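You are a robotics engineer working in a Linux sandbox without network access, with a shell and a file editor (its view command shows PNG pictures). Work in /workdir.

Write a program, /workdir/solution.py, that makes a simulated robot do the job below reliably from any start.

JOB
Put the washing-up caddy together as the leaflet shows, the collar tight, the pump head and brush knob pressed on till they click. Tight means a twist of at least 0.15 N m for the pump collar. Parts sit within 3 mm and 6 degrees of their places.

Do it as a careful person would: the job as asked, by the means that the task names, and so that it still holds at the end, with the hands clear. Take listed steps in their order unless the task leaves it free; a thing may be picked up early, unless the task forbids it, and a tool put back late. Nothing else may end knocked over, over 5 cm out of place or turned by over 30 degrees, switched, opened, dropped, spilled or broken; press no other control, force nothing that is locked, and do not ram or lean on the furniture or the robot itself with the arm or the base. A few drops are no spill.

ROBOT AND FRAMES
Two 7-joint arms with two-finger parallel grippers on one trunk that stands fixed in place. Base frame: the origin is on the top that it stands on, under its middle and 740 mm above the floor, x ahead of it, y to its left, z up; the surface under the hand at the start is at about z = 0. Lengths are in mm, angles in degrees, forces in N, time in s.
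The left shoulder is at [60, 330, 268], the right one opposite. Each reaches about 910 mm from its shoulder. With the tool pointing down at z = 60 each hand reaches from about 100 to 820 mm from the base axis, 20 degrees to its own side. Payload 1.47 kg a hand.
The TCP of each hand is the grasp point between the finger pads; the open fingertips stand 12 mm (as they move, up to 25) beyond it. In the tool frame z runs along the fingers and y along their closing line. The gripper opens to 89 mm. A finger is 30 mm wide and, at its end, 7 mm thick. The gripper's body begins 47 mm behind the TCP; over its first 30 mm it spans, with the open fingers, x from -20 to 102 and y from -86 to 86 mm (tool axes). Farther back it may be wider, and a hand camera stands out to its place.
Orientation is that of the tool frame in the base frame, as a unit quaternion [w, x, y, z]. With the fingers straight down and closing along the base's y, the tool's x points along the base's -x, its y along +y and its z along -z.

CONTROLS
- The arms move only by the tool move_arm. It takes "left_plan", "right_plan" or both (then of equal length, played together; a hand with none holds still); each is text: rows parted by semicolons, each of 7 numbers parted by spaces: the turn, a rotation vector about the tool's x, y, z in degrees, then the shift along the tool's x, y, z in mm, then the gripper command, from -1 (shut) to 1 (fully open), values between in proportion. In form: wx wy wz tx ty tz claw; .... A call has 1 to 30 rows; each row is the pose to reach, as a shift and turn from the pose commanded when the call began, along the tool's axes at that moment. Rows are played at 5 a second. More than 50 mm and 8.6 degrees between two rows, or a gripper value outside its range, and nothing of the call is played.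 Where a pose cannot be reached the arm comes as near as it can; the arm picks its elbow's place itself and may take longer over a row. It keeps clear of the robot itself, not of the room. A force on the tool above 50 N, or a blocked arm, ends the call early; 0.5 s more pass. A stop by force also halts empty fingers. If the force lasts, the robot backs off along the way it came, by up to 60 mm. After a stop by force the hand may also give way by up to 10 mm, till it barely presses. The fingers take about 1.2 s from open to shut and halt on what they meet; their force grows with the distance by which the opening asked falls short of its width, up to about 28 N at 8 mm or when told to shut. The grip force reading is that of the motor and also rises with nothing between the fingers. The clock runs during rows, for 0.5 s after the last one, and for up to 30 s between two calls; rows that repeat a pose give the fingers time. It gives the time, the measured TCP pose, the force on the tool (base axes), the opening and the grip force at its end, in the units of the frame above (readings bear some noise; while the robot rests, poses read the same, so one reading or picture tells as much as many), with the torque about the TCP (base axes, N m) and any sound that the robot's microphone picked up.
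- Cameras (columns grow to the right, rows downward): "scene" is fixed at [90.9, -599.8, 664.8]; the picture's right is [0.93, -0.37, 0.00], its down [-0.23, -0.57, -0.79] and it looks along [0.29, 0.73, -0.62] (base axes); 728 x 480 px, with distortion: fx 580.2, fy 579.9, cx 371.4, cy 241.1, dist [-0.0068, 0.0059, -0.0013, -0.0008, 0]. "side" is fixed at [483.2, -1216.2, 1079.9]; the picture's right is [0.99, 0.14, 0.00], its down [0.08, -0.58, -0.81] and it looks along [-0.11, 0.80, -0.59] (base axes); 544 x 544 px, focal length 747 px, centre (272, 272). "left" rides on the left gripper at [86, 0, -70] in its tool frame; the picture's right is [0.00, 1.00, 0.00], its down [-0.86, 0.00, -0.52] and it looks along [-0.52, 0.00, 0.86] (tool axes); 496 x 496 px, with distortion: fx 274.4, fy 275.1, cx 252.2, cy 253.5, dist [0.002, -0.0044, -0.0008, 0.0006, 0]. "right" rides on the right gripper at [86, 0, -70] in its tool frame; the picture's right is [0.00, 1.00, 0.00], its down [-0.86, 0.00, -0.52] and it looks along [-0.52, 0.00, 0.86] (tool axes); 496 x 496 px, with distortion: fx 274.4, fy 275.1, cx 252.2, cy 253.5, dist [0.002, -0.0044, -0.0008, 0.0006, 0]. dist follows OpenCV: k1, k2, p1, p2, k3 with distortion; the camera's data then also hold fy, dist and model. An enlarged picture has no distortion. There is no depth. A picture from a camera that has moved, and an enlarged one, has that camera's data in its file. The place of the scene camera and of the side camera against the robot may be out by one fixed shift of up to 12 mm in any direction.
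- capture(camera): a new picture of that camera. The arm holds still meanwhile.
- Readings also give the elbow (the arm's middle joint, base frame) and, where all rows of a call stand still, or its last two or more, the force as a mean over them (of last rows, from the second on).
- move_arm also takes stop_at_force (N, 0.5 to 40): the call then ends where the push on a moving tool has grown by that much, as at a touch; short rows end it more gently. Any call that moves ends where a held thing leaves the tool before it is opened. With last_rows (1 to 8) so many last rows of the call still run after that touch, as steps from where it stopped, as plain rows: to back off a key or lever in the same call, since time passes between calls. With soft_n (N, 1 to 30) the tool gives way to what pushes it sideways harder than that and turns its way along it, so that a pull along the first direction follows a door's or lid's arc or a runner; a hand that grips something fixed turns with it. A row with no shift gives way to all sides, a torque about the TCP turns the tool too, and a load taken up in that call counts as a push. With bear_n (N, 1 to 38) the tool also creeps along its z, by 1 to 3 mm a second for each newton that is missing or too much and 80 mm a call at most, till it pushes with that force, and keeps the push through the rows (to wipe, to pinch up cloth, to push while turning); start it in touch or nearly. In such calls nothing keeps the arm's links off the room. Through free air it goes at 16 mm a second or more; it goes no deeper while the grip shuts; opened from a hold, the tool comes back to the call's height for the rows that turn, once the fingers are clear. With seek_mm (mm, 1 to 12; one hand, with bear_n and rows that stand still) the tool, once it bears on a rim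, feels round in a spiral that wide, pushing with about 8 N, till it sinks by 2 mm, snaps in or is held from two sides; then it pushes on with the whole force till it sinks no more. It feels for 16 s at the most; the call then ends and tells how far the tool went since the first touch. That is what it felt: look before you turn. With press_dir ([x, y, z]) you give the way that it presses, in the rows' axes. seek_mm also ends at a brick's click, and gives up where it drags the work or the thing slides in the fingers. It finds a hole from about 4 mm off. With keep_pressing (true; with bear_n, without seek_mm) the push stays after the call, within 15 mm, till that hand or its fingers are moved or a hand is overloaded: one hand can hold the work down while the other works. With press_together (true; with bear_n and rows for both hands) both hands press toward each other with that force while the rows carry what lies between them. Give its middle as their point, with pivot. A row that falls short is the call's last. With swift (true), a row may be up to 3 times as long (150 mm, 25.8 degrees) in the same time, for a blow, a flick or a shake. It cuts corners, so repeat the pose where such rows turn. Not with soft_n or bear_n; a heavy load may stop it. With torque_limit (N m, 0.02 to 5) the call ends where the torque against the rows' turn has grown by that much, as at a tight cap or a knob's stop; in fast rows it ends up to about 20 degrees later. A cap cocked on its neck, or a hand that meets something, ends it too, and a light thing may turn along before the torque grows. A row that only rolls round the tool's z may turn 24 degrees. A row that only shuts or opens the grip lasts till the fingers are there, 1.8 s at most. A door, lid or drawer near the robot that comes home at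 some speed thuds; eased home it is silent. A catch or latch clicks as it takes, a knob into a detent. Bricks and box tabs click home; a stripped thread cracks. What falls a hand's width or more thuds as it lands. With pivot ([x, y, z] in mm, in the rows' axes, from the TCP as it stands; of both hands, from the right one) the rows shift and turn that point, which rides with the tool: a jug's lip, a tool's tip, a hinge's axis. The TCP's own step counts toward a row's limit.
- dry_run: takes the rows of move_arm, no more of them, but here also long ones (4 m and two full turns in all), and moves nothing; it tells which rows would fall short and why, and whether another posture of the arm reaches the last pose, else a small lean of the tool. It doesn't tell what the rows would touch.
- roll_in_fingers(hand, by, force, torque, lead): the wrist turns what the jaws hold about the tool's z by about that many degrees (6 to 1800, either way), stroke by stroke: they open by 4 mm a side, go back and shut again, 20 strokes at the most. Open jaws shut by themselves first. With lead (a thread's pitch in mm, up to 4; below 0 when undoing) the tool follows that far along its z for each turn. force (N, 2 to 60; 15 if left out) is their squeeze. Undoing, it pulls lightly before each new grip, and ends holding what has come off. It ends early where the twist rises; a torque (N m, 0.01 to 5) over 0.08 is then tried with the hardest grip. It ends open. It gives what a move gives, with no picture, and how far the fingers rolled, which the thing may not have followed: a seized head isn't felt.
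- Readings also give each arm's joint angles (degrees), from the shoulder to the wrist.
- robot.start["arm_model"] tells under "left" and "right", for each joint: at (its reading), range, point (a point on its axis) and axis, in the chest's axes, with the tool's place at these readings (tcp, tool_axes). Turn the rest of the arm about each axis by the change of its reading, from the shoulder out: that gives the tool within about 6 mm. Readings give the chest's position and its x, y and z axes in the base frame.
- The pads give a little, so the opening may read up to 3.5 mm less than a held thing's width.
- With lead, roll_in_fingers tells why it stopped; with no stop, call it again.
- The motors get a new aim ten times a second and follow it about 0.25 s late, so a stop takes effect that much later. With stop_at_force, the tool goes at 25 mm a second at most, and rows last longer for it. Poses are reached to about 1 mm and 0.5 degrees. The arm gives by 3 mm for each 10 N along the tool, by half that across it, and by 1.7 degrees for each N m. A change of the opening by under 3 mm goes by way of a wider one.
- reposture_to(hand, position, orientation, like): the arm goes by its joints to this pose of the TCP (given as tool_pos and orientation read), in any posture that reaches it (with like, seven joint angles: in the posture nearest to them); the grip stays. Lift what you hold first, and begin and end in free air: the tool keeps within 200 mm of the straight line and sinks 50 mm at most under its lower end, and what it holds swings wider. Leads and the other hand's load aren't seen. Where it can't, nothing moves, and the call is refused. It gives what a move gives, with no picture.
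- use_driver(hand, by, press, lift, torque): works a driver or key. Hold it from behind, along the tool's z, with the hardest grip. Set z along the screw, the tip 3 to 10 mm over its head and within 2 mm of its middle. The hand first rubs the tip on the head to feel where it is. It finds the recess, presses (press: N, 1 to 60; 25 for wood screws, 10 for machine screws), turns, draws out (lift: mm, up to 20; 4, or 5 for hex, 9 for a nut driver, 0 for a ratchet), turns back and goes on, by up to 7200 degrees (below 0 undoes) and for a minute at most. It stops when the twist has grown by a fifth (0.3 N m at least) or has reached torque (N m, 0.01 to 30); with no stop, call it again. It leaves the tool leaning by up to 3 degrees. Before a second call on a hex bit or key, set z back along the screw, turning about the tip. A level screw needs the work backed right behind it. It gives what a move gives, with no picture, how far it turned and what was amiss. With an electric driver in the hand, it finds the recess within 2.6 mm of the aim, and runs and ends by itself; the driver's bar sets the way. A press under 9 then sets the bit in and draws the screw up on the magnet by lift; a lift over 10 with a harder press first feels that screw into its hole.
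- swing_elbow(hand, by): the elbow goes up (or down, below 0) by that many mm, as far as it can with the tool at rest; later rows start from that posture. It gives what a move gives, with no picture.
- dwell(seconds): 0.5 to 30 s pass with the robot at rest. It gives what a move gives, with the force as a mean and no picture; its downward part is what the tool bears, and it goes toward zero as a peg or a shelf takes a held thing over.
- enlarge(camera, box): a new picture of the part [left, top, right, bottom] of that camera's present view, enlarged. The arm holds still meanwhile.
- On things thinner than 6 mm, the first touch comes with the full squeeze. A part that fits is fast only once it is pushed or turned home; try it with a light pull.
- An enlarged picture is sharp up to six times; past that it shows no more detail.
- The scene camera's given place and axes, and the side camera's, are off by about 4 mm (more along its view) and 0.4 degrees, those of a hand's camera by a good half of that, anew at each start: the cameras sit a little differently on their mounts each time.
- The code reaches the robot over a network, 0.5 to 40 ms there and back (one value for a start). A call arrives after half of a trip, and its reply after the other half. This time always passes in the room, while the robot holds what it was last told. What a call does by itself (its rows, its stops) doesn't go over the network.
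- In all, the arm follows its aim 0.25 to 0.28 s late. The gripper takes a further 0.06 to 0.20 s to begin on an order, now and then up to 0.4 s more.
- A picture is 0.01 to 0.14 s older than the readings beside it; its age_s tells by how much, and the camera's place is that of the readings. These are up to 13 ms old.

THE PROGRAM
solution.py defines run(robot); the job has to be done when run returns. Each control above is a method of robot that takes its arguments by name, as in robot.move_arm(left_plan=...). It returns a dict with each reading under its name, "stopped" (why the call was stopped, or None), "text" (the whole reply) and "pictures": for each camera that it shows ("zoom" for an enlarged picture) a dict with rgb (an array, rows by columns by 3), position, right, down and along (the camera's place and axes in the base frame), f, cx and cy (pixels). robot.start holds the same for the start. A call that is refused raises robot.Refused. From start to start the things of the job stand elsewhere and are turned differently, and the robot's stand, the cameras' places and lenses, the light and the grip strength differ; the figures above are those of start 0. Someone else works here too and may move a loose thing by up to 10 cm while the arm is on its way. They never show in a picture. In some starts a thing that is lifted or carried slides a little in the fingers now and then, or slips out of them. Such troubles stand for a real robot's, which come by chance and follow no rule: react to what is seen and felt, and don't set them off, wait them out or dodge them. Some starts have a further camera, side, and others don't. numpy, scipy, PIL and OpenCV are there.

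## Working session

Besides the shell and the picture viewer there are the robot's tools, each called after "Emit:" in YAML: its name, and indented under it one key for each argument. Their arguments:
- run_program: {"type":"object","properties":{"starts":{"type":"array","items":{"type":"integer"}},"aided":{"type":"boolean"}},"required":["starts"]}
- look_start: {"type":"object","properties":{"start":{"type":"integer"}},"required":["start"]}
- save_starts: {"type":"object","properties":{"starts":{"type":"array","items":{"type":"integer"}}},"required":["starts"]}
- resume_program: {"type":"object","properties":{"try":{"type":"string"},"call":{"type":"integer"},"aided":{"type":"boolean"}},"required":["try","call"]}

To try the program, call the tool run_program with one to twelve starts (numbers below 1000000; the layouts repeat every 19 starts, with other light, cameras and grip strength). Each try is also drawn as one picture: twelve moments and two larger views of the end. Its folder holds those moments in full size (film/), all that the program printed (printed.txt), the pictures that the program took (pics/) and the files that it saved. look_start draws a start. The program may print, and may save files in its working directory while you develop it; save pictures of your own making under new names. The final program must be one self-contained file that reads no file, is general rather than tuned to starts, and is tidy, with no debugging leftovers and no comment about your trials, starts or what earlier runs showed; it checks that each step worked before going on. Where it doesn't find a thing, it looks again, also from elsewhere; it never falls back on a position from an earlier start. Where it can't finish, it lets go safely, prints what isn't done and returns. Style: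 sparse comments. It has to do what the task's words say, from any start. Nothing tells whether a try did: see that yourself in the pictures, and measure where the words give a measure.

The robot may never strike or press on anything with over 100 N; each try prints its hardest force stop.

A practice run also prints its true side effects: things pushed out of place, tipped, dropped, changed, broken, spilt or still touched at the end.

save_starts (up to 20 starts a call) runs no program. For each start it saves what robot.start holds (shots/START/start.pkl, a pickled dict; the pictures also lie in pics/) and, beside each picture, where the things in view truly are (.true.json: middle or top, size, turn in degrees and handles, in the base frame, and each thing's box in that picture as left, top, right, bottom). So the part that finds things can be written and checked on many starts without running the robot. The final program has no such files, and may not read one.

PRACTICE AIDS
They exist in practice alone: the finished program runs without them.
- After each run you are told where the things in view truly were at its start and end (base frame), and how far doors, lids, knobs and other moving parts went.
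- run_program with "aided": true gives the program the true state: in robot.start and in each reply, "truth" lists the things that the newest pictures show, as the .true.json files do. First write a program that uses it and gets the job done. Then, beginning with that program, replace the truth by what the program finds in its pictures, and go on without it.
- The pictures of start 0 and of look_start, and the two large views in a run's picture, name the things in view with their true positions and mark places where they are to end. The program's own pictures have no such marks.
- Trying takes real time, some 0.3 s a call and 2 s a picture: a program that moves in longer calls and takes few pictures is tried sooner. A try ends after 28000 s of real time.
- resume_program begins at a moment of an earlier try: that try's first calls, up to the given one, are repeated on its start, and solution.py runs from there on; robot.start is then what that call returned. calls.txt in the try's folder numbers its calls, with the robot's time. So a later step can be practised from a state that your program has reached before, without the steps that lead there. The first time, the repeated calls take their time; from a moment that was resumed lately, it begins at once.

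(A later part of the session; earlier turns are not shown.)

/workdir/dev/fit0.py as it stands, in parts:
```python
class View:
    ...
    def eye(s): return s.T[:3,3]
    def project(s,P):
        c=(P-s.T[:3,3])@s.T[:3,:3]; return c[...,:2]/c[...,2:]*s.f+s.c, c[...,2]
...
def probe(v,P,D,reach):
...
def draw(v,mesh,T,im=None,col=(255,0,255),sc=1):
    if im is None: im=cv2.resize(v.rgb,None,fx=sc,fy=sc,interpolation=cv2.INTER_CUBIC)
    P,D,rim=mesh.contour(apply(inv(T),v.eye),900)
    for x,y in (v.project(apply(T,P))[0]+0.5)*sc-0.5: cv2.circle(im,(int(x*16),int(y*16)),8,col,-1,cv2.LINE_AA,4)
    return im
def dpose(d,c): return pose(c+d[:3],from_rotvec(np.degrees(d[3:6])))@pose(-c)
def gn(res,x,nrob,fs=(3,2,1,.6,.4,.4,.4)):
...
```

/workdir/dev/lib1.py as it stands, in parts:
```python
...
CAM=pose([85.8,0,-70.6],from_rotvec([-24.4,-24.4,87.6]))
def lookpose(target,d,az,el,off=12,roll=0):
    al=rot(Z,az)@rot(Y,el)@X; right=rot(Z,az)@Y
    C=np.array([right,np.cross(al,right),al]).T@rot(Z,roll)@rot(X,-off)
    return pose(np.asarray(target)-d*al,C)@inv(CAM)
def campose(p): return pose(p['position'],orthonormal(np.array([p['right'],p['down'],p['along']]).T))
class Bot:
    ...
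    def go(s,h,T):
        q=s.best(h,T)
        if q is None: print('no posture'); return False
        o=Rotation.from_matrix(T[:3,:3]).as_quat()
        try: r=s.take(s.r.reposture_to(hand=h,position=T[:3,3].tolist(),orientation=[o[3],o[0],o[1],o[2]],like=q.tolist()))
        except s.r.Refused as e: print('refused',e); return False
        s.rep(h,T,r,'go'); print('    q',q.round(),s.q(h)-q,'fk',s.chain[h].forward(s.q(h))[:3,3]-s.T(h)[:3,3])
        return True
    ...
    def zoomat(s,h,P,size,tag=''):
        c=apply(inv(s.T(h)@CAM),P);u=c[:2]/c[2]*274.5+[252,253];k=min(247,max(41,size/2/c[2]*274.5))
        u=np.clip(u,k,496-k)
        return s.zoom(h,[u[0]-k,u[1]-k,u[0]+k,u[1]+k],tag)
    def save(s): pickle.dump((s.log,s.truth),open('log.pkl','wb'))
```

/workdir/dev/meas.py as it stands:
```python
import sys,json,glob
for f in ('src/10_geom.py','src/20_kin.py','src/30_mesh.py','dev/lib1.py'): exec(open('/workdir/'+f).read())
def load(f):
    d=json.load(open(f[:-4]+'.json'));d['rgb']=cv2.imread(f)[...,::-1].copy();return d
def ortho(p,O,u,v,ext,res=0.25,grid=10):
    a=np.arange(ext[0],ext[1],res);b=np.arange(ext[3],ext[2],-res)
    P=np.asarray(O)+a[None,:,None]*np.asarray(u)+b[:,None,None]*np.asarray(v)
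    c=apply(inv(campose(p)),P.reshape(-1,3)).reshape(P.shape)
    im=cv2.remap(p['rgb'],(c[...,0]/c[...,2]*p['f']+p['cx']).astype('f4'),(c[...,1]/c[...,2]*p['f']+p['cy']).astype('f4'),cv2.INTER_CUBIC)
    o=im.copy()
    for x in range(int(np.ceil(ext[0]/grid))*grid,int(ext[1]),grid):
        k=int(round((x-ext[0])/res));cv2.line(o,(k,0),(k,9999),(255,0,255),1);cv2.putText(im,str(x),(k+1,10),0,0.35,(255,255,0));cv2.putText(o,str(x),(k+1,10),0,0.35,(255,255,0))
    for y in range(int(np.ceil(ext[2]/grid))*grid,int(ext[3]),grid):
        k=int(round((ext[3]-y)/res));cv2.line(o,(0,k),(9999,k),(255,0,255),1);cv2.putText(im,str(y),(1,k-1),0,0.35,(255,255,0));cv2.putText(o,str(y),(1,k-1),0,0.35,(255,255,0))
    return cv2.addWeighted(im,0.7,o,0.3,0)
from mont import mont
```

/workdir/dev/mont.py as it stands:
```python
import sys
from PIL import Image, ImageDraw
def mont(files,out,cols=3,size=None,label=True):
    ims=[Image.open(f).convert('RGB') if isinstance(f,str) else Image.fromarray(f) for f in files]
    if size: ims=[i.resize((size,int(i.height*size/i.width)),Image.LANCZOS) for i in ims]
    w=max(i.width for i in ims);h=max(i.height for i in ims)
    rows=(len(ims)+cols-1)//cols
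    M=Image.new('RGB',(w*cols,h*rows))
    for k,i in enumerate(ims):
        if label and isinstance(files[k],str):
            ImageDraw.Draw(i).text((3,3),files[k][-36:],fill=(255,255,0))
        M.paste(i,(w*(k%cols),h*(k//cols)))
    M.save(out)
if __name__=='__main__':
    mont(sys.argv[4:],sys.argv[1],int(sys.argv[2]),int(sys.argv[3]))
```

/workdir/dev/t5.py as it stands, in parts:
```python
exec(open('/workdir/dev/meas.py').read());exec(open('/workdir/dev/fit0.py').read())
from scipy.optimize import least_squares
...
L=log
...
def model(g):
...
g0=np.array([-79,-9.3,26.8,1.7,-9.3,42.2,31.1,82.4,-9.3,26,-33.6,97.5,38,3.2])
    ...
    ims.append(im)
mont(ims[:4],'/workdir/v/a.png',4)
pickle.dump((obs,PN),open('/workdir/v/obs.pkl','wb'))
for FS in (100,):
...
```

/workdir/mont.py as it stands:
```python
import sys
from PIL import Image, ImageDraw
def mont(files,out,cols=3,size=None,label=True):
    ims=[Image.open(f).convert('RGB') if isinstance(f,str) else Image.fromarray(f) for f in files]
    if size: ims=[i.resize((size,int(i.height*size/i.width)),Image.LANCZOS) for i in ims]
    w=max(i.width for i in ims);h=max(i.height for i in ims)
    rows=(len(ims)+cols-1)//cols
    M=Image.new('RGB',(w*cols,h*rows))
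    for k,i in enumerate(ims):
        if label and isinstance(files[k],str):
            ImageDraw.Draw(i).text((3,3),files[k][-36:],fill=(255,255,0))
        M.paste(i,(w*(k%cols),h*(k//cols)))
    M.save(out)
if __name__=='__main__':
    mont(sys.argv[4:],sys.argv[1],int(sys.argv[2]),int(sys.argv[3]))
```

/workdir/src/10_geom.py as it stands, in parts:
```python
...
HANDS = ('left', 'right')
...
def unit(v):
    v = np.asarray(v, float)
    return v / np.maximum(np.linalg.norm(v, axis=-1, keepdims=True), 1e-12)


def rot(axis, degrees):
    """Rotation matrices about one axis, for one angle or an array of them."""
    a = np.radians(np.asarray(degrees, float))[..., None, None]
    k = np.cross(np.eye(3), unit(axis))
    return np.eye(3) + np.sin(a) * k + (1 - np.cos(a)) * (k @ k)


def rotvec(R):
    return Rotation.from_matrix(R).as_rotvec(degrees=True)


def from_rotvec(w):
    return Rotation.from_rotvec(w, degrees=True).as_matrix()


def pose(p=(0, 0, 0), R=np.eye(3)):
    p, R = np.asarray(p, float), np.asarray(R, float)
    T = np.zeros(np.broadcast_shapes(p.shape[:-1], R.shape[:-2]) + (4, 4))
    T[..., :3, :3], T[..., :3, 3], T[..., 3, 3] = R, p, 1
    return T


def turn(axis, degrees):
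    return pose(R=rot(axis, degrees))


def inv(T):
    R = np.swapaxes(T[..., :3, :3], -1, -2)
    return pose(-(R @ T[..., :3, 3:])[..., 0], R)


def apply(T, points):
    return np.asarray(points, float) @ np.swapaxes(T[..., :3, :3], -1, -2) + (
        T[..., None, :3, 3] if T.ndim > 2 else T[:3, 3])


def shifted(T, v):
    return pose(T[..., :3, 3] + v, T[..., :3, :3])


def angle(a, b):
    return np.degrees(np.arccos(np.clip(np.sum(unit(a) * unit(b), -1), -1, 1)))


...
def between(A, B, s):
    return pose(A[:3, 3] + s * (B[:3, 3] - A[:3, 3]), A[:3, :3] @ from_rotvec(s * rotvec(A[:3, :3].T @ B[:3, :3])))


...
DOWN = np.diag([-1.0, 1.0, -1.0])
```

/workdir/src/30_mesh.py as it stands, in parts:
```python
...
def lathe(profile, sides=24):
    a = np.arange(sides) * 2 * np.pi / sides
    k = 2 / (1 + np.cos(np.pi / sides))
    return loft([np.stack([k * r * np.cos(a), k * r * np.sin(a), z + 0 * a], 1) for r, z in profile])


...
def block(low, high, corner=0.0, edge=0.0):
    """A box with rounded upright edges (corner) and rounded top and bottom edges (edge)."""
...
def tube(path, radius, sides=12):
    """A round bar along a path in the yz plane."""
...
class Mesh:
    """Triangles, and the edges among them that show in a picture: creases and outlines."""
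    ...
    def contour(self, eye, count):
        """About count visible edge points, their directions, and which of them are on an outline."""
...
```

```bash
cd /workdir; cat > dev/t6.py <<'E'
s=open('/workdir/dev/t5.py').read()
exec(s[:s.index('V=[View')])
obs,PN=pickle.load(open('/workdir/v/obs.pkl','rb'))
idx=[0]+list(range(16,40));L=[L[i] for i in idx];obs=[obs[i] for i in idx];PN=[PN[i] for i in idx]
V=[View(l['pic']) for l in L]
for l in L[1:]:
    C=inv(CAM)@inv(l['T']['left'])@campose(l['pic']); W=l['T']['left']@CAM
    print(C[:3,3],rotvec(C[:3,:3]),'| world',campose(l['pic'])[:3,3]-W[:3,3],rotvec(campose(l['pic'])[:3,:3]@W[:3,:3].T),l['q']['left'].round())
def mk(mode,l):
    c=campose(l['pic']);r=l['T']['left']@CAM
    if mode=='cam':return c
    if mode=='read':return r
    if mode=='mean':return between(c,r,.5)
    if mode=='rp_co':return pose(l['T']['left'][:3,3],(c@inv(CAM))[:3,:3])@CAM
    if mode=='cp_ro':return pose(c[:3,3],r[:3,:3])
for ws in (100,.01):
  for mode in ('cam','read','mean','rp_co','cp_ro'):
    base=[mk(mode,l) for l in L]
    def unpack(x):
        B=pose([330,-13,0]+x[:3],rot(Z,-87)@from_rotvec(x[3:6]));M=pose(x[6:9],from_rotvec(x[9:12]))
        for v,b,l in zip(V,base,L): v.T=pose(b[:3,3],from_rotvec(x[12:15])@b[:3,:3])@M; v.f=l['pic']['f']*(1+x[15]/100)
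        P,D=model(g0+x[16:]);return apply(B,P),D@B[:3,:3].T
    x=np.zeros(16+len(g0))
    def res(x,w_=True):
        P,D=unpack(x);o=[np.sum((v.project(P)[0]-u)*n,1)*(w if w_ else 1) for v,(u,n,w) in zip(V,obs)]
        return np.concatenate(o+[x[16:]*.1,x[12:16]*ws,x[19:21]*10]) if w_ else o
    x=gn(res,x,len(P)*len(V),(3,2,1,1))
    e=np.array([np.median(np.abs(o))*1.48 for o in res(x,False)])
    print(mode,'rms',np.sqrt((e**2).mean()).round(3),'base',x[:6],'M',x[6:12],'W',x[12:16],g0[[2,10,11]]+x[[18,26,27]])
E
python3 dev/t6.py
```

```text
[-0.43  0.01 -0.03] [0.02 0.1  0.18] | world [ 0.09 -0.42  0.04] [ 0.11  0.05 -0.16] [  58.   14.  -26.  102.   23.   83. -142.]
[-0.37 -0.32  0.27] [-0.13  0.03  0.05] | world [-0.05 -0.42 -0.36] [ 0.08 -0.11 -0.04] [  68.   -3.  -22.  122.    7.   64. -119.]
[-0.29  0.2   0.12] [-0.12  0.01  0.21] | world [ 0.26 -0.26  0.03] [ 0.14 -0.11 -0.16] [  76.  -13.  -18.  128.   -8.   62. -113.]
[-0.32  0.27  0.04] [0.04 0.04 0.06] | world [ 0.15 -0.37  0.14] [ 0.07  0.02 -0.02] [  71.  -19.   -7.  131.  -12.   64. -123.]
[-0.45 -0.27  0.15] [-0.    0.14  0.14] | world [-0.43 -0.28 -0.19] [ 0.14 -0.08 -0.11] [   5.   33.   52.   93.  -16.   85. -148.]
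[-0.39  0.02 -0.09] [0.03 0.1  0.07] | world [-0.11 -0.37  0.08] [ 0.11 -0.01 -0.05] [   8.   31.   45.   90.   -9.   88. -143.]
[-0.39  0.12  0.28] [0.06 0.01 0.15] | world [-0.05 -0.47 -0.11] [ 0.12 -0.03 -0.1 ] [ -74.   34.  132.  144.  -37.   52. -140.]
[-0.49  0.09  0.31] [0.01 0.04 0.07] | world [-0.14 -0.56 -0.12] [ 0.06 -0.05 -0.03] [ -71.   44.  129.  137.  -34.   66. -145.]
[-0.32  0.25  0.49] [0.06 0.03 0.15] | world [ 0.02 -0.61 -0.17] [ 0.11 -0.07 -0.1 ] [ -59.   51.  116.  137.  -45.   65. -152.]
[0.17 0.22 0.41] [ 0.1  -0.09  0.12] | world [ 0.24 -0.39 -0.19] [ 0.1   0.02 -0.14] [ 29. -18.  19. 134.   8.  58. 142.]
[ 0.23 -0.01  0.35] [ 0.06 -0.02  0.06] | world [ 0.23  0.01 -0.34] [ 0.05  0.03 -0.06] [ 90.  34. -38.  85.   6.  91. 148.]
[-0.06  0.37 -0.1 ] [ 0.1  -0.05 -0.01] | world [-0.18 -0.26  0.21] [ 0.11  0.01 -0.01] [ 98.   4. -38. 120.  -8.  63. 132.]
[-0.15  0.41  0.36] [0.06 0.07 0.04] | world [-0.29 -0.35 -0.33] [ 0.03 -0.09 -0.03] [ 88.  20. -23.  96. -11.  84. 138.]
[0.5  0.4  0.15] [ 0.15 -0.09  0.06] | world [ 0.03 -0.65  0.02] [ 0.15 -0.06 -0.08] [ 76.  -7. -15. 125. -14.  63. 112.]
[-0.1   0.36  0.11] [ 0.11 -0.05  0.09] | world [-0.35 -0.15  0.08] [ 0.07 -0.09 -0.1 ] [ 78. -13. -25. 121.  -8.  69.  96.]
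[0.25 0.31 0.16] [ 0.08 -0.06  0.01] | world [-0.2  -0.38 -0.  ] [ 0.08 -0.05 -0.03] [ 86. -11. -28. 127. -12.  61.  91.]
[ 0.02  0.2  -0.01] [ 0.11 -0.03  0.  ] | world [-0.18 -0.07  0.06] [ 0.06 -0.09 -0.01] [ 88. -11. -21. 131. -23.  60.  96.]
[0.25 0.3  0.16] [ 0.07 -0.1   0.02] | world [-0.29 -0.28  0.12] [ 0.06 -0.07 -0.08] [ 57.   6. -22. 103.  16.  80.  37.]
[0.27 0.05 0.18] [ 0.04 -0.1   0.07] | world [ 0.01 -0.28 -0.17] [ 0.1  -0.02 -0.07] [ 56. -17.  20. 132. -24.  64. 102.]
[-0.01 -0.39  0.14] [-0.05  0.01  0.13] | world [ 0.35 -0.14 -0.16] [ 0.01  0.06 -0.12] [ 76. -36.  -4. 152. -32.  51.  65.]
[0.37 0.   0.13] [-0.03 -0.13 -0.03] | world [-0.21 -0.3  -0.14] [ 0.13 -0.04  0.02] [ 75. -31. -15. 161. -44.  32.  62.]
[ 0.25  0.32 -0.12] [ 0.05 -0.04  0.05] | world [-0.32 -0.14  0.25] [-0.01 -0.05 -0.06] [ 63.  -7.  -8. 119.  -5.  67.  32.]
[ 0.32 -0.31  0.03] [-0.05 -0.14  0.03] | world [ 0.05 -0.44 -0.06] [ 0.14 -0.04 -0.04] [ 72. -42. -13. 156. -26.  44.  40.]
[ 0.32 -0.49  0.16] [-0.16 -0.1  -0.03] | world [-0.19 -0.45 -0.36] [ 0.19 -0.03 -0.04] [ 79.  -6. -30. 122.   1.  63. -19.]
cam rms 0.409 base [ 0.08  2.13 -0.06  0.09  0.11 -0.86] M [-0.04 -1.27 -5.57  0.01  0.08  0.38] W [-0.01  0.    0.02 -0.  ] [ 26.64 -33.33  96.76]
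read rms 0.491 base [-0.01  1.96 -0.19  0.05  0.02 -0.51] M [-0.41 -1.26 -5.22  0.02  0.21  0.09] W [-0. -0.  0. -0.] [ 26.64 -33.32  96.73]
mean rms 0.41 base [ 0.04  2.05 -0.12  0.07  0.07 -0.67] M [-0.22 -1.28 -5.33  0.02  0.15  0.22] W [-0.    0.    0.01 -0.  ] [ 26.63 -33.31  96.73]
rp_co rms 0.443 base [ 0.2   2.35 -0.42  0.12  0.11 -0.87] M [ 0.02 -1.52 -4.84  0.    0.05  0.37] W [ 0.   -0.    0.02 -0.  ] [ 26.62 -33.29  96.65]
cp_ro rms 0.677 base [-0.21  1.64  0.26  0.01  0.03 -0.41] M [-0.63 -0.86 -6.2   0.05  0.27  0.  ] W [-0. -0. -0. -0.] [ 26.68 -33.39  96.92]
cam rms 0.386 base [-0.13  1.69  0.02  0.02  0.02 -0.66] M [-0.03 -1.13 -5.53 -0.02  0.1   0.23] W [-0.09  0.03  0.08 -0.53] [ 26.76 -33.5   97.24]
read rms 0.482 base [ 0.1   1.85 -0.13  0.08 -0.01 -0.54] M [-0.37 -1.24 -5.28 -0.04  0.19  0.12] W [-0.02 -0.03  0.01 -0.59] [ 26.77 -33.52  97.26]
mean rms 0.387 base [-0.03  1.77 -0.05  0.05  0.01 -0.58] M [-0.2  -1.19 -5.33 -0.02  0.15  0.16] W [-0.05  0.    0.04 -0.55] [ 26.76 -33.49  97.22]
rp_co rms 0.44 base [ 0.28  2.35 -0.38  0.13  0.1  -0.7 ] M [ 0.02 -1.51 -4.8  -0.03  0.07  0.24] W [-0.   -0.02  0.07 -0.3 ] [ 26.68 -33.38  96.9 ]
cp_ro rms 0.658 base [-0.34  1.19  0.38 -0.01 -0.06 -0.44] M [-0.61 -0.73 -6.26 -0.04  0.26  0.04] W [-0.09  0.01  0.   -1.03] [ 26.91 -33.73  97.87]
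```

```bash
cd /workdir
cat src/10_geom.py src/20_kin.py dev/lib1.py - > solution.py <<'E'
def run(robot):
    b=Bot(robot); b.rep=lambda *a:None
    pr=print; globals()['print']=lambda *a,**k:None
    C=lambda n:np.array(b.truth[n]['centre'])
    def shot(h,n,d,az,el,size,dz=0):
        T=lookpose(C(n)+[0,0,dz],d,az,el)
        tip=apply(T,[[0,0,25],[100,0,-60]])
        if tip[:,2].min()<140 or tip[0,0]>480 and tip[0,2]<270: return False
        if b.go(h,T): b.zoomat(h,C(n)+[0,0,dz],size,n); return True
    for h,o,s in (('left','right',-1),('right','left',1)):
        b.go(o,pose([330,s*430,330],DOWN))
        for az,el,d in ((0,89,300),(s*45,55,300),(s*90,89,280),(s*100,55,300),(s*140,65,280),(s*180,89,300)):
            shot(h,'caddy base',d,az,el,270,17)
        for n,size in ((('square soap bottle',130),('soap pump',130),('pump collar',60),('pump head',65)) if h=='left' else (('sponge grate',120),('brush head',80),('brush knob',65),('cloth rail',200),('rail packing',330))):
            k=0
            for az,el in ((0,89),(s*90,30),(s*30,35),(-s*20,35),(s*130,35),(s*70,55),(s*170,60),(0,55)):
                if k<5 and (n!='rail packing' or k<2) and shot(h,n,(300 if n!='rail packing' else 380) if el<50 or size>100 else 240,az,el,size): k+=1
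            pr(n,k)
    b.save()
E
```

```text
(no output)
```

Emit:
run_program:
  starts: [2,12]
  aided: true

```text
start 2: the program ran to its end; ended at 147 s after 117 calls; force stops 0; side effects: none; picture: runs/008_start2/film.png
truly, at the start (base frame, mm): caddy base middle [330.0, -13.0, 18.0], turned -87.0 degrees; square soap bottle middle [152.0, 173.0, 48.0], turned 6.0 degrees; soap pump middle [369.0, 189.0, 74.0], turned -93.0 degrees; sponge grate middle [257.0, -281.0, 40.0], turned 21.0 degrees; brush head middle [354.0, -205.0, 44.0], turned 54.0 degrees; cloth rail middle [408.0, -260.0, 67.0], turned 2.0 degrees; pump collar middle [308.0, 365.0, 9.0], turned -15.0 degrees; pump head middle [217.0, -72.0, 12.0], turned 134.0 degrees; brush knob middle [345.0, -302.0, 43.0], turned -88.0 degrees; leaflet middle [558.0, 56.0, 133.0], turned -87.0 degrees; rail packing middle [328.0, -263.0, 12.0], turned -88.0 degrees; pump packing middle [316.0, 232.0, 24.0], turned -93.0 degrees; yellow baby t-shirt middle [373.0, -480.0, 23.0], its own corners (two of the hem, then the upper outer ends) [[429.0, -528.0, 35.0], [277.0, -530.0, 2.0], [359.0, -384.0, 1.0], [448.0, -511.0, 27.0]], the middle of its top edge [439.0, -525.0, 2.0], 25% lying open
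truly, at the end (base frame, mm): caddy base middle [330.0, -13.0, 18.0], turned -87.0 degrees; square soap bottle middle [152.0, 173.0, 48.0], turned 6.0 degrees; soap pump middle [367.0, 187.0, 74.0], turned -107.0 degrees; sponge grate middle [271.0, -291.0, 40.0], turned -15.0 degrees; brush head middle [392.0, -282.0, 44.0], turned 19.0 degrees; cloth rail middle [407.0, -365.0, 67.0], turned -34.0 degrees; pump collar middle [308.0, 365.0, 9.0], turned -15.0 degrees; pump head middle [217.0, -72.0, 12.0], turned 134.0 degrees; brush knob middle [331.0, -360.0, 43.0], turned -123.0 degrees; yellow baby t-shirt middle [364.0, -505.0, 23.0], its own corners (two of the hem, then the upper outer ends) [[426.0, -547.0, 25.0], [272.0, -556.0, 3.0], [332.0, -430.0, 1.0], [465.0, -513.0, 6.0]], the middle of its top edge [440.0, -537.0, 3.0], 24% lying open; rail packing middle [341.0, -321.0, 12.0], turned -124.0 degrees; red baby t-shirt middle [373.0, 467.0, 20.0], its own corners (two of the hem, then the upper outer ends) [[329.0, 488.0, 1.0], [361.0, 484.0, 2.0], [311.0, 497.0, 3.0], [404.0, 413.0, 1.0]], the middle of its top edge [381.0, 536.0, 2.0], 28% lying open; pump packing middle [316.0, 232.0, 24.0], turned -93.0 degrees
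square soap bottle 5
soap pump 5
pump collar 3
pump head 5
sponge grate 5
brush head 5
brush knob 5
cloth rail 5
rail packing 2

start 12: the program ran to its end; ended at 153 s after 122 calls; force stops 0; side effects: none; picture: runs/008_start12/film.png
truly, at the start (base frame, mm): caddy base middle [216.0, -76.0, 18.0], turned -45.0 degrees; square soap bottle middle [135.0, 243.0, 26.0], turned -60.0 degrees; soap pump middle [351.0, 133.0, 74.0], turned -92.0 degrees; sponge grate middle [231.0, -349.0, 40.0], turned 90.0 degrees; brush head middle [305.0, -276.0, 44.0], turned -88.0 degrees; cloth rail middle [371.0, -313.0, 67.0], turned 2.0 degrees; pump collar middle [230.0, 97.0, 23.0], turned -107.0 degrees; pump head middle [278.0, 305.0, 12.0], turned 97.0 degrees; brush knob middle [334.0, -358.0, 43.0], turned -76.0 degrees; yellow baby t-shirt middle [373.0, -529.0, 23.0], its own corners (two of the hem, then the upper outer ends) [[429.0, -578.0, 35.0], [277.0, -580.0, 2.0], [359.0, -434.0, 1.0], [448.0, -561.0, 27.0]], the middle of its top edge [440.0, -575.0, 2.0], 25% lying open; pump packing middle [297.0, 174.0, 24.0], turned -92.0 degrees; leaflet middle [540.0, -129.0, 133.0], turned -93.0 degrees; rail packing middle [291.0, -316.0, 12.0], turned -88.0 degrees; red baby t-shirt middle [373.0, 417.0, 20.0], its own corners (two of the hem, then the upper outer ends) [[329.0, 438.0, 1.0], [361.0, 434.0, 2.0], [311.0, 447.0, 3.0], [404.0, 363.0, 1.0]], the middle of its top edge [380.0, 486.0, 2.0], 28% lying open
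truly, at the end (base frame, mm): caddy base middle [216.0, -76.0, 18.0], turned -45.0 degrees; square soap bottle middle [135.0, 243.0, 26.0], turned -60.0 degrees; soap pump middle [351.0, 133.0, 74.0], turned -92.0 degrees; sponge grate middle [231.0, -349.0, 40.0], turned 90.0 degrees; brush head middle [305.0, -276.0, 44.0], turned -88.0 degrees; cloth rail middle [371.0, -313.0, 67.0], turned 2.0 degrees; pump collar middle [230.0, 97.0, 23.0], turned -107.0 degrees; pump head middle [278.0, 305.0, 12.0], turned 97.0 degrees; brush knob middle [334.0, -358.0, 43.0], turned -76.0 degrees; yellow baby t-shirt middle [373.0, -529.0, 23.0], its own corners (two of the hem, then the upper outer ends) [[429.0, -578.0, 35.0], [277.0, -580.0, 2.0], [359.0, -434.0, 1.0], [448.0, -561.0, 27.0]], the middle of its top edge [440.0, -575.0, 2.0], 25% lying open; rail packing middle [291.0, -316.0, 12.0], turned -88.0 degrees; red baby t-shirt middle [373.0, 417.0, 20.0], its own corners (two of the hem, then the upper outer ends) [[329.0, 438.0, 1.0], [361.0, 434.0, 2.0], [311.0, 447.0, 3.0], [404.0, 363.0, 1.0]], the middle of its top edge [380.0, 486.0, 2.0], 28% lying open; pump packing middle [297.0, 174.0, 24.0], turned -92.0 degrees
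square soap bottle 4
soap pump 5
pump collar 5
pump head 4
sponge grate 5
brush head 5
brush knob 5
cloth rail 5
rail packing 2
```

```bash
cd /workdir; cat > dev/t7.py <<'E'
exec(open('/workdir/dev/meas.py').read())
ims=[]
for r,tags in (('008_start2',('pump collar','sponge grate','cloth rail','rail packing')),('008_start12',('pump head','square soap bottle','cloth rail','rail packing'))):
    log,truth=pickle.load(open(f'/workdir/runs/{r}/log.pkl','rb'))
    for i,l in enumerate(log):
        if l['tag'] in tags:
            im=cv2.resize(l['pic']['rgb'],(300,300),interpolation=cv2.INTER_AREA);cv2.putText(im,str(i),(3,14),0,.5,(255,255,0));ims.append(im)
mont(ims,'/workdir/v/a.png',6)
E
python3 dev/t7.py
```

```text
(no output)
```

View /workdir/v/a.png

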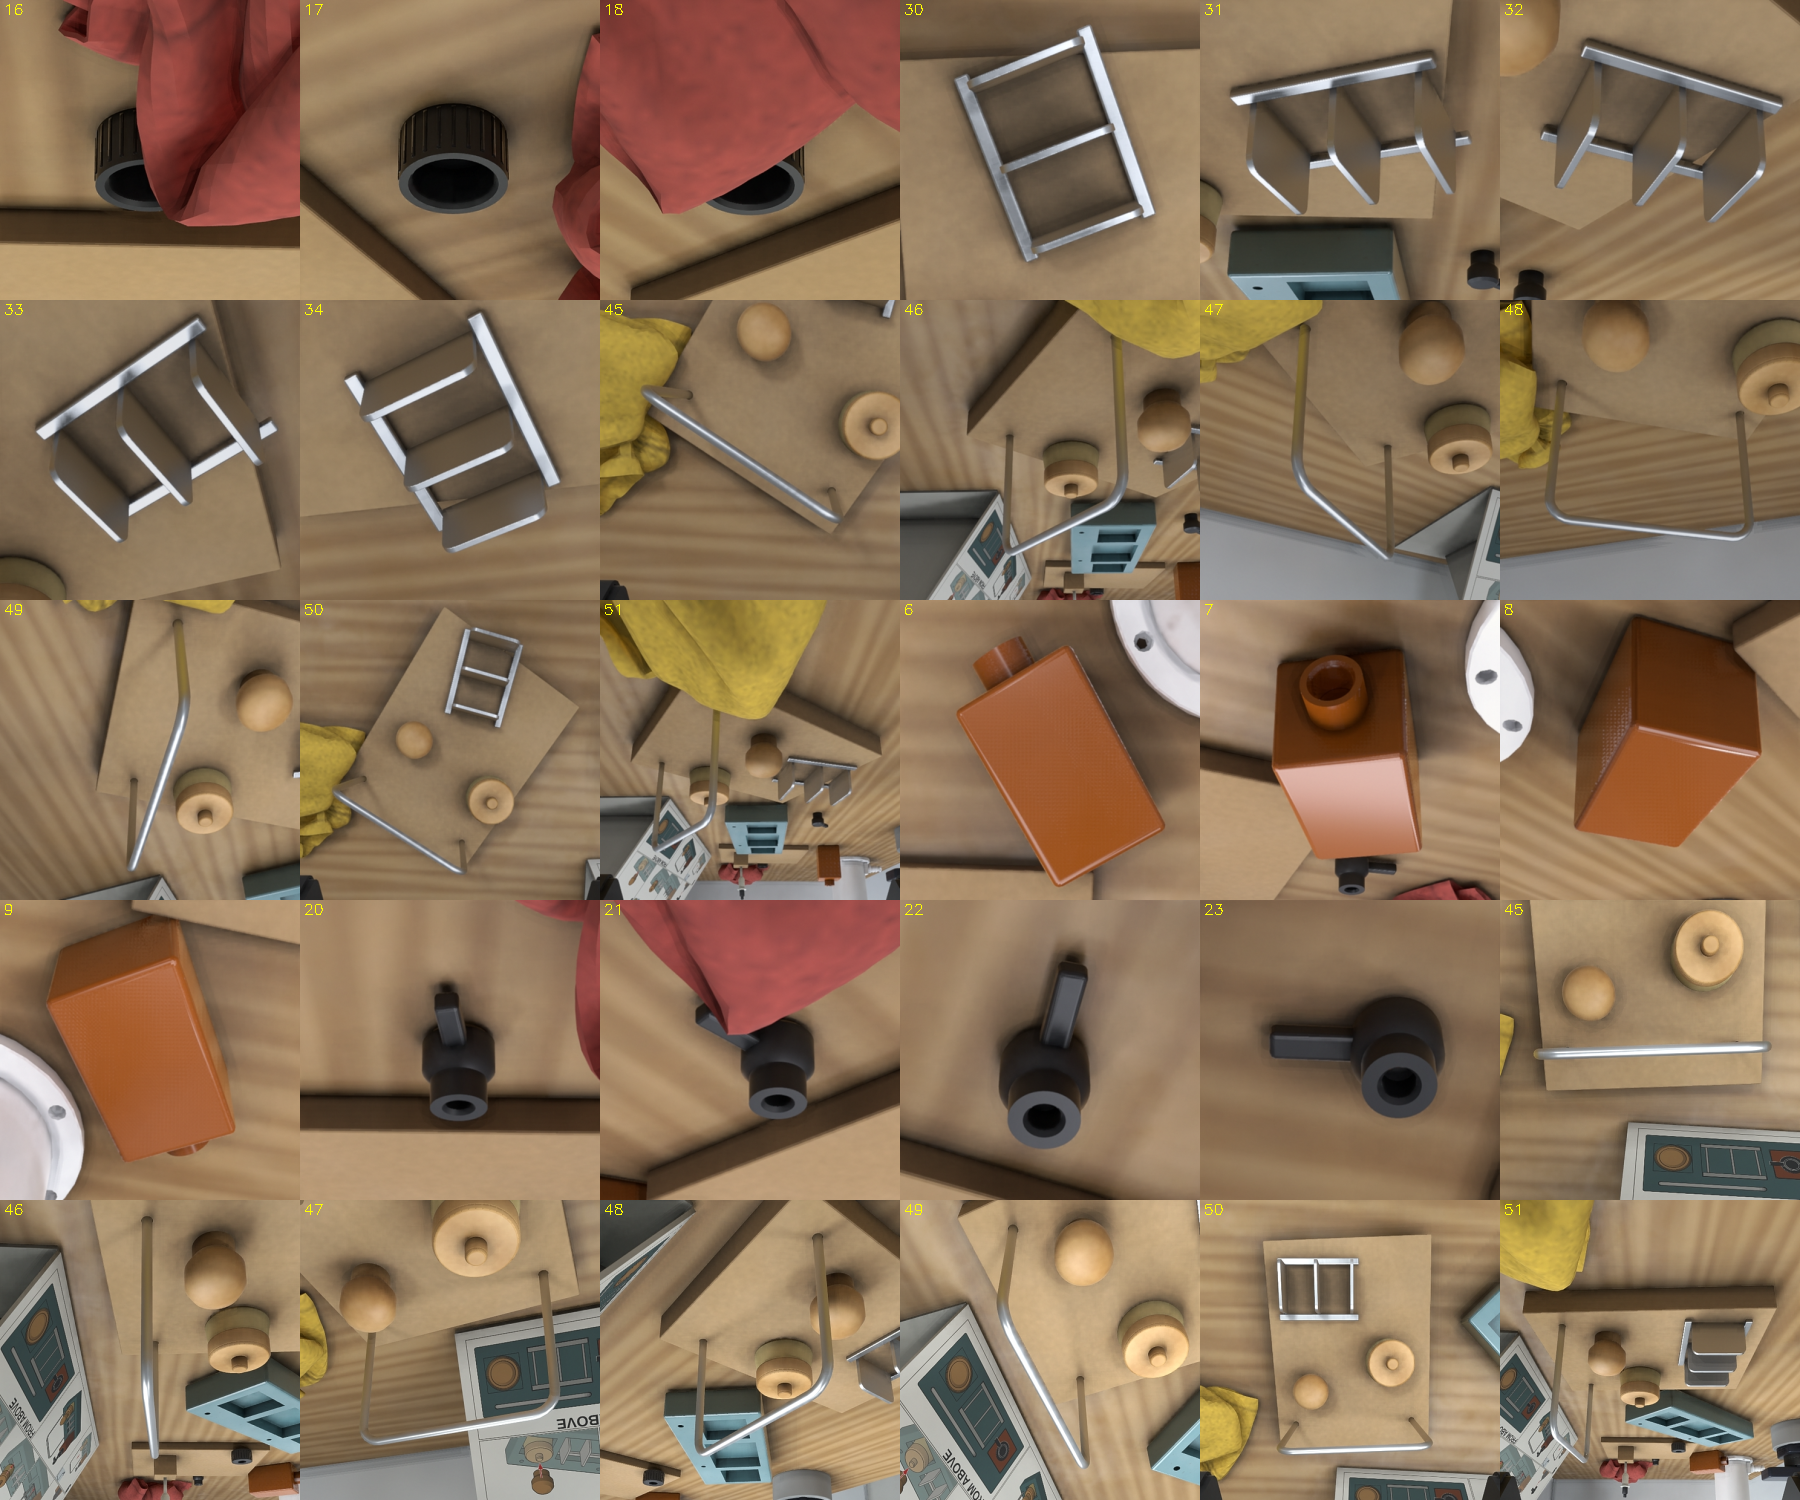

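```bash
cd /workdir; cat > dev/cal.py <<'E'
exec(open('/workdir/dev/meas.py').read());exec(open('/workdir/dev/fit0.py').read())
def model(g):
    P=[];D=[]
    for (cx,cy,hx,hy) in ((g[0],g[1],g[2],g[2]),(g[3],g[4],g[5],g[6]),(g[7],g[8],g[9],g[9])):
        for t in np.linspace(-.85,.85,12):
            for s in(-1,1):
                P+=[[cx+t*hx,cy+s*hy,35],[cx+s*hx,cy+t*hy,35]];D+=[X,Y]
    for hx in g[10:12]:
        for a in np.arange(16)*np.pi/8:
            P.append([hx+g[13]*np.cos(a),g[12]+g[13]*np.sin(a),35]);D.append([-np.sin(a),np.cos(a),0])
    return np.array(P),np.array(D)
g0=np.array([-80,-9.3,26.65,0,-9.3,41.9,30.9,80,-9.3,25.75,-35,95,37.6,3.15])
for run in ('008_start2','008_start12'):
    log,truth=pickle.load(open(f'/workdir/runs/{run}/log.pkl','rb'))
    L=[l for l in log if l['tag']=='caddy base'];t=truth['caddy base'];c=np.array(t['centre'])
    B0=pose([c[0],c[1],0],rot(Z,t['yaw']));P,D=model(g0);V=[View(l['pic']) for l in L];obs=[]
    for v in V:
        best=[]
        for tr in range(14):
            B=dpose(np.r_[np.random.randn(3)*[2,2,5],0,0,0],c)@B0
            for reach in (5,4,3,3,2,2,1.5,1,1):
                Pw=apply(B,P);A,r,w,u,n=probe(v,Pw,D@B[:3,:3].T,reach)
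                J=np.c_[A,np.cross(Pw-c,A)];ww=w.copy()
                for it in range(4):
                    dl=np.linalg.solve(J.T@(J*ww[:,None])+np.diag([.01,.01,.01,1,1,1])*(3e4 if reach>2 else 1)**np.array([0,0,0,1,1,0]),J.T@(ww*r));ww=w/(1+((r-J@dl)/(reach/5))**2)
                B=dpose(dl,c)@B
            best.append((np.mean(w*np.exp(-(r/.3)**2)),tr,u+n*(r*v.f/v.project(Pw)[1])[:,None],n,w))
        obs.append(max(best)[2:])
    def camT(x,l):
        k=HANDS.index(l['hand']);return pose(x[18:21]*k)@campose(l['pic'])@pose(x[6+6*k:9+6*k],from_rotvec(x[9+6*k:12+6*k]))
    def res(x,w_=True):
        B=B0@pose(x[:3],from_rotvec(x[3:6]));P=apply(B,model(g0+x[21:])[0])
        for v,l in zip(V,L): v.T=camT(x,l)
        o=[np.sum((v.project(P)[0]-u)*n,1)*(w if w_ else 1) for v,(u,n,w) in zip(V,obs)]
        return np.concatenate(o+[x[21:]*.1,x[18:21]*1,x[24:26]*10,x[2:5]*[3,30,30],x[[11,17]]*5]) if w_ else o
    x=gn(res,np.zeros(21+len(g0)),len(P)*len(V))
    print(np.array([np.median(np.abs(o))*1.48 for o in res(x,False)]),'\nbase',x[:6],'L',x[6:12],'R',x[12:18],x[18:21],'\n',g0+x[21:])
    for l in log: l['C']=camT(x,l)
    pickle.dump((log,truth,B0@pose(x[:3],from_rotvec(x[3:6]))),open(f'/workdir/v/{run}.pkl','wb'))
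E
python3 dev/cal.py
cat > dev/t8.py <<'E'
exec(open('/workdir/dev/meas.py').read());exec(open('/workdir/dev/fit0.py').read())
log,truth,B=pickle.load(open('/workdir/v/008_start12.pkl','rb'))
ims=[]
for n,ext,res in (('soap pump',(-25,25,-5,135),.15),('brush head',(-35,35,10,80),.15),('brush knob',(-30,30,15,75),.13),('pump head',(-35,35,-10,35),.13),('pump collar',(-25,25,0,45),.1)):
    L=[l for l in log if l['tag']==n];l=min(L,key=lambda l:-l['C'][2,2]+0*np.random.rand())
    c=np.array(truth[n]['centre']);p=dict(l['pic']);p['position']=l['C'][:3,3];p['right'],p['down'],p['along']=l['C'][:3,:3].T
    u=unit(np.cross(c-p['position'],Z));print(n,angle(c-p['position'],-Z))
    ims.append(ortho(p,c*[1,1,0],u,Z,ext,res,5))
im=np.zeros((940,1420,3),'u1');im[:ims[0].shape[0],:ims[0].shape[1]]=ims[0]
for k,x in enumerate(ims[1:]): im[470*(k//2):470*(k//2)+x.shape[0],340+540*(k%2):340+540*(k%2)+x.shape[1]]=x
cv2.imwrite('/workdir/v/a.png',im[...,::-1])
E
python3 dev/t8.py
```

```text
[0.11 0.54 0.23 0.27 0.17 0.27 0.27 0.18 0.18 0.56 0.25 0.43] 
base [-0.56 -0.07 -0.18  0.01  0.01 -0.6 ] L [-1.16 -1.91 -2.97 -0.    0.3   0.14] R [ 1.03  2.12 -0.09  0.1  -0.5  -0.13] [-0.85 -0.54 -0.36] 
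 [-79.3   -9.35  26.39   0.    -9.3   41.53  30.65  79.28  -9.29  25.5  -34.73  94.21  37.28   3.11]
[0.22 0.36 0.22 0.31 0.15 0.15 0.17 0.21 0.16 0.12 0.44 0.15] 
base [-0.34 -0.01 -0.05  0.    0.01 -0.07] L [-1.04 -1.53  1.6  -0.01  0.14  0.04] R [-0.46  2.87 -3.75 -0.07  0.01 -0.03] [ 0.83  0.82 -0.15] 
 [-80.2   -9.34  26.66  -0.    -9.3   41.99  30.97  80.16  -9.27  25.79 -35.13  95.24  37.81   3.12]
soap pump 60.22536228533217
brush head 59.55969478366591
brush knob 59.591627839040264
pump head 60.29348136259801
pump collar 55.27932379966036
```

View /workdir/v/a.png

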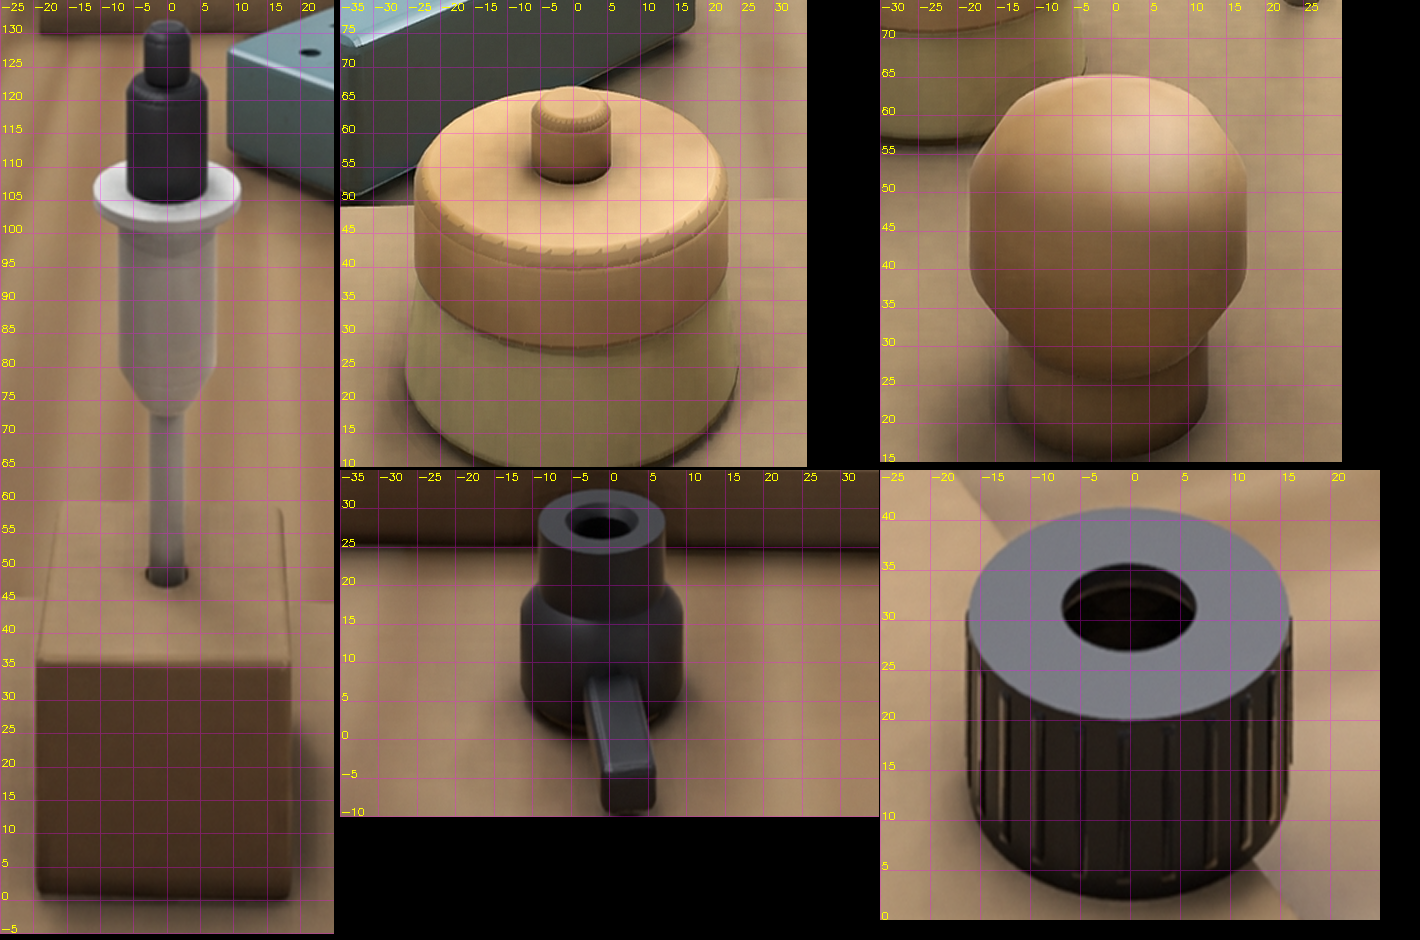

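```bash
cd /workdir; cat > dev/shape.py <<'E'
exec(open('/workdir/dev/meas.py').read());exec(open('/workdir/dev/fit0.py').read())
from scipy.spatial import cKDTree
def ring(r,z): a=np.arange(24)*np.pi/12; k=2/(1+np.cos(np.pi/24)); return np.c_[k*r*np.cos(a),k*r*np.sin(a),z+0*a]
def rail(g):
    w,h,c,r=g; a=np.radians(np.arange(0,91,18))
    arc=np.c_[0*a,w-c+c*np.cos(a),h-c+c*np.sin(a)]
    half=np.vstack([[0,w,0],arc]);return Mesh(tube(np.vstack([half,half[::-1]*[1,-1,1]]),r))
def grate(g):
    L,W,rw,rh,fx,ft,fw,H,c=g
    fins=[apply(turn(Y,90),block([-H,-fw,x-ft],[-1,fw,x+ft],corner=c).reshape(-1,3)).reshape(-1,3,3) for x in(-fx,0,fx)]
    return Mesh(*fins,block([-L,W-rw,0],[L,W,rh]),block([-L,-W,0],[L,rw-W,rh]))
M={
'square soap bottle':([26,84,2.5,11.5,96,9,8,95],lambda g:Mesh(block([-g[0],-g[0],0],[g[0],g[0],g[1]],g[2],g[2]),lathe([(g[3],g[1]),(g[3],g[4]),(g[5],g[4]),(g[6],g[7]),(g[6],g[1]+.5)])),96),
'soap pump':([2.5,56,7.3,63,87.5,11,89.5,6,103,4.8,104.5,3.6,110.5,2.3,112],lambda g:Mesh(lathe([(g[0],0),(g[0],g[1]),(g[2],g[3]),(g[2],g[4]),(g[5],g[4]),(g[5],g[6]),(g[7],g[6]),(g[7],g[8]),(g[9],g[10]),(g[11],g[10]),(g[11],g[12]),(g[13],g[14])])),112),
'pump collar':([16,17,6.7,13,15],lambda g:Mesh(lathe([(g[2],g[4]),(g[3]-1,g[4]),(g[3]-1,1),(g[3],0),(g[0],0),(g[0],g[1]),(g[2],g[1]),(g[2],g[4])])[:-44]),17),
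'pump head':([4.8,8.3,8,10.8,11,20.5,8.5,23,30,3.5,14,20],lambda g:Mesh(lathe([(3.7,7),(3.7,1),(g[0],0),(g[1],0),(g[1],g[2]),(g[3],g[4]),(g[3],g[5]),(g[6],g[7])]),block([9,-g[9],g[10]],[g[8],g[9],g[11]])),23),
'brush head':([25,22,16,23.2,28,21.5,30,6,38.5,4.5,40],lambda g:Mesh(lathe([(g[0],0),(g[1],g[2]),(g[3],g[2]),(g[3],g[4]),(g[5],g[6]),(g[7],g[6]),(g[7],g[8]),(g[9],g[10])])),40),
'brush knob':([13,8,11,12,18,19,28,13,34.5,6,37],lambda g:Mesh(lathe([(g[0],0),(g[0],g[1]),(g[2],g[3]),(g[4],g[5]),(g[4],g[6]),(g[7],g[8]),(g[9],g[10])]),crease=60),37),
'sponge grate':([41,30,6,5,35,1.5,25,32,4],grate,32),
'cloth rail':([65,123,12,3],rail,126)}
def initial(n,t,H):
    c=np.array(t['centre'],float);R=rot(Z,t['yaw'])
    if t['tilt']==180: R=R@rot(X,180)
    if t['tilt']==90: R=rot(Z,t['yaw']+YAW90)@rot(Y,90)
    return pose(c,R)@pose([-9.5*(n=='pump head'),0,-H/2])
YAW90=-90
ims=[]
for n in sys.argv[1:]:
    g0,mk,H=M[n];g0=np.array(g0,float);V=[];T0=[]
    for k,run in enumerate(('008_start12','008_start2')):
        log,truth,B=pickle.load(open(f'/workdir/v/{run}.pkl','rb'))
        T0.append(initial(n,truth[n],H))
        for i,l in enumerate(log):
            if l['tag']==n and not(k==1 and (i in(16,18) or i>34 or n=='soap pump')) and not(k==0 and i==21): v=View(l['pic'],l['C']);v.k=k;V.append(v)
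    def Ts(x): return [T@pose([0,0,H/2])@pose(x[6*k:6*k+3],from_rotvec(x[6*k+3:6*k+6]))@pose([0,0,-H/2]) for k,T in enumerate(T0)]
    x=np.zeros(12+len(g0)+2*len(V))
    def cont(x,N):
        m=mk(g0+x[12:12+len(g0)]);T=Ts(x);o=[]
        for j,v in enumerate(V):
            P,D,rim=m.contour(apply(inv(T[v.k]),v.eye),N);s=x[12+len(g0)+2*j:][:2]
            o.append((apply(T[v.k],P)+v.T[:3,:2]@s,D@T[v.k][:3,:3].T,rim))
        return o
    for reach in (3,2,1.5,1,1,.7,.5):
        obs=[]
        for v,(P,D,rim) in zip(V,cont(x,500)):
            A,r,w,u,nn=probe(v,P,D,reach);z=v.project(P)[1];obs.append((u+nn*(r*v.f/z)[:,None],nn,w*np.where(rim,1,.6),z/v.f,u))
        def res(x):
            o=[]
            for v,(P,D,rim),(e,nn,w,s,u0) in zip(V,cont(x,1500),obs):
                u=v.project(P)[0];t=unit(v.project(P+.01*D)[0]-u);d,j=cKDTree(u).query(u0);n2=t[j][:,::-1]*[1,-1];n2*=np.sign(np.sum(n2*nn,1))[:,None]
                o.append(np.sum((u[j]-e)*n2,1)*s*w)
            return np.concatenate(o+[x[:12]*np.tile([.1,.1,.1,.3,.3,.2],2),x[12:12+len(g0)]*(3 if reach>1.5 else .25),x[12+len(g0):]*1])
        r=res(x);J=np.stack([(res(x+.05*e)-r)/.05 for e in np.eye(len(x))],1);nr=sum(len(o[0]) for o in obs)
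        good=np.ones(len(r));good[:nr]=np.abs(J[:nr]).max(1)<2.5;w=good.copy()
        for it in range(6):
            d=-np.linalg.solve(J.T@(J*w[:,None]),J.T@(w*r));w[:nr]=good[:nr]/(1+((r+J@d)[:nr]/(reach/6))**2)
        x+=d
    print(n,'pose',x[:12],'\n   ',g0+x[12:12+len(g0)],'shift rms',x[12+len(g0):].std().round(2))
    for j in (0,1,2,len(V)-1):
        v=V[j];ims.append(draw(v,mk(g0+x[12:12+len(g0)]),shifted(Ts(x)[v.k],v.T[:3,:2]@x[12+len(g0)+2*j:][:2]),col=(0,255,0)))
mont(ims,'/workdir/v/%s.png'%sys.argv[1][-4:],4)
E
export OMP_NUM_THREADS=1 OPENBLAS_NUM_THREADS=1
python3 dev/shape.py 'square soap bottle' 'soap pump' 'pump collar' 'pump head' & python3 dev/shape.py 'brush head' 'brush knob' 'sponge grate' 'cloth rail'; wait
```

```text
brush head pose [-0.54 -0.23  0.52  0.01  0.31 -0.45  0.    0.    0.    0.    0.    0.  ] 
    [24.92 22.62 17.96 23.52 28.67 22.32 30.6   5.95 38.44  4.88 39.91] shift rms 0.13
brush knob pose [-0.75 -0.16 -0.36 -0.11 -0.13 -0.17  0.    0.    0.    0.    0.    0.  ] 
    [12.96  7.68 13.5  10.72 18.03 17.12 28.08 13.94 34.19  6.   37.  ] shift rms 0.09
sponge grate pose [ 0.04 -0.42 -0.62  0.09 -0.03  0.05  0.77 -0.12  0.85 -0.35  0.92 -1.45] 
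    [40.67 29.73  5.39  4.77 34.04  1.32 23.77 32.94  5.5 ] shift rms 0.15
cloth rail pose [ 0.08 -0.06 -0.54 -0.01  0.02  0.08  0.    0.    0.    0.    0.    0.  ] 
    [ 65.06 122.68  13.58   2.98] shift rms 0.15
square soap bottle pose [-0.77 -0.27 -0.68  0.4   0.13 -0.1   0.12  0.11 -0.86  0.19 -0.19  0.08] 
    [25.71 82.15  2.83 11.71 96.15  9.1   8.28 94.47] shift rms 0.34
soap pump pose [ 0.28 -0.13  0.   -0.04 -0.05  0.39  0.    0.    0.    0.    0.    0.  ] 
    [  2.61  54.74   7.42  62.45  88.47  11.03  88.63   6.07 103.04   6.02 104.7    3.42 110.96   2.33 112.79] shift rms 0.18
pump collar pose [-0.07 -0.25  0.17 -0.01  0.09  0.38  0.82  0.43  1.22  0.38 -0.52  0.02] 
    [16.1  16.82  6.76 13.48 16.9 ] shift rms 0.11
pump head pose [ 0.22  0.03 -0.37 -0.21 -0.06  0.03 -0.17  0.18 -0.24 -0.05 -0.04 -0.12] 
    [ 4.88  8.44  8.78 10.89 11.92 20.76  8.92 22.78 29.38  3.07 14.88 19.82] shift rms 0.24
```

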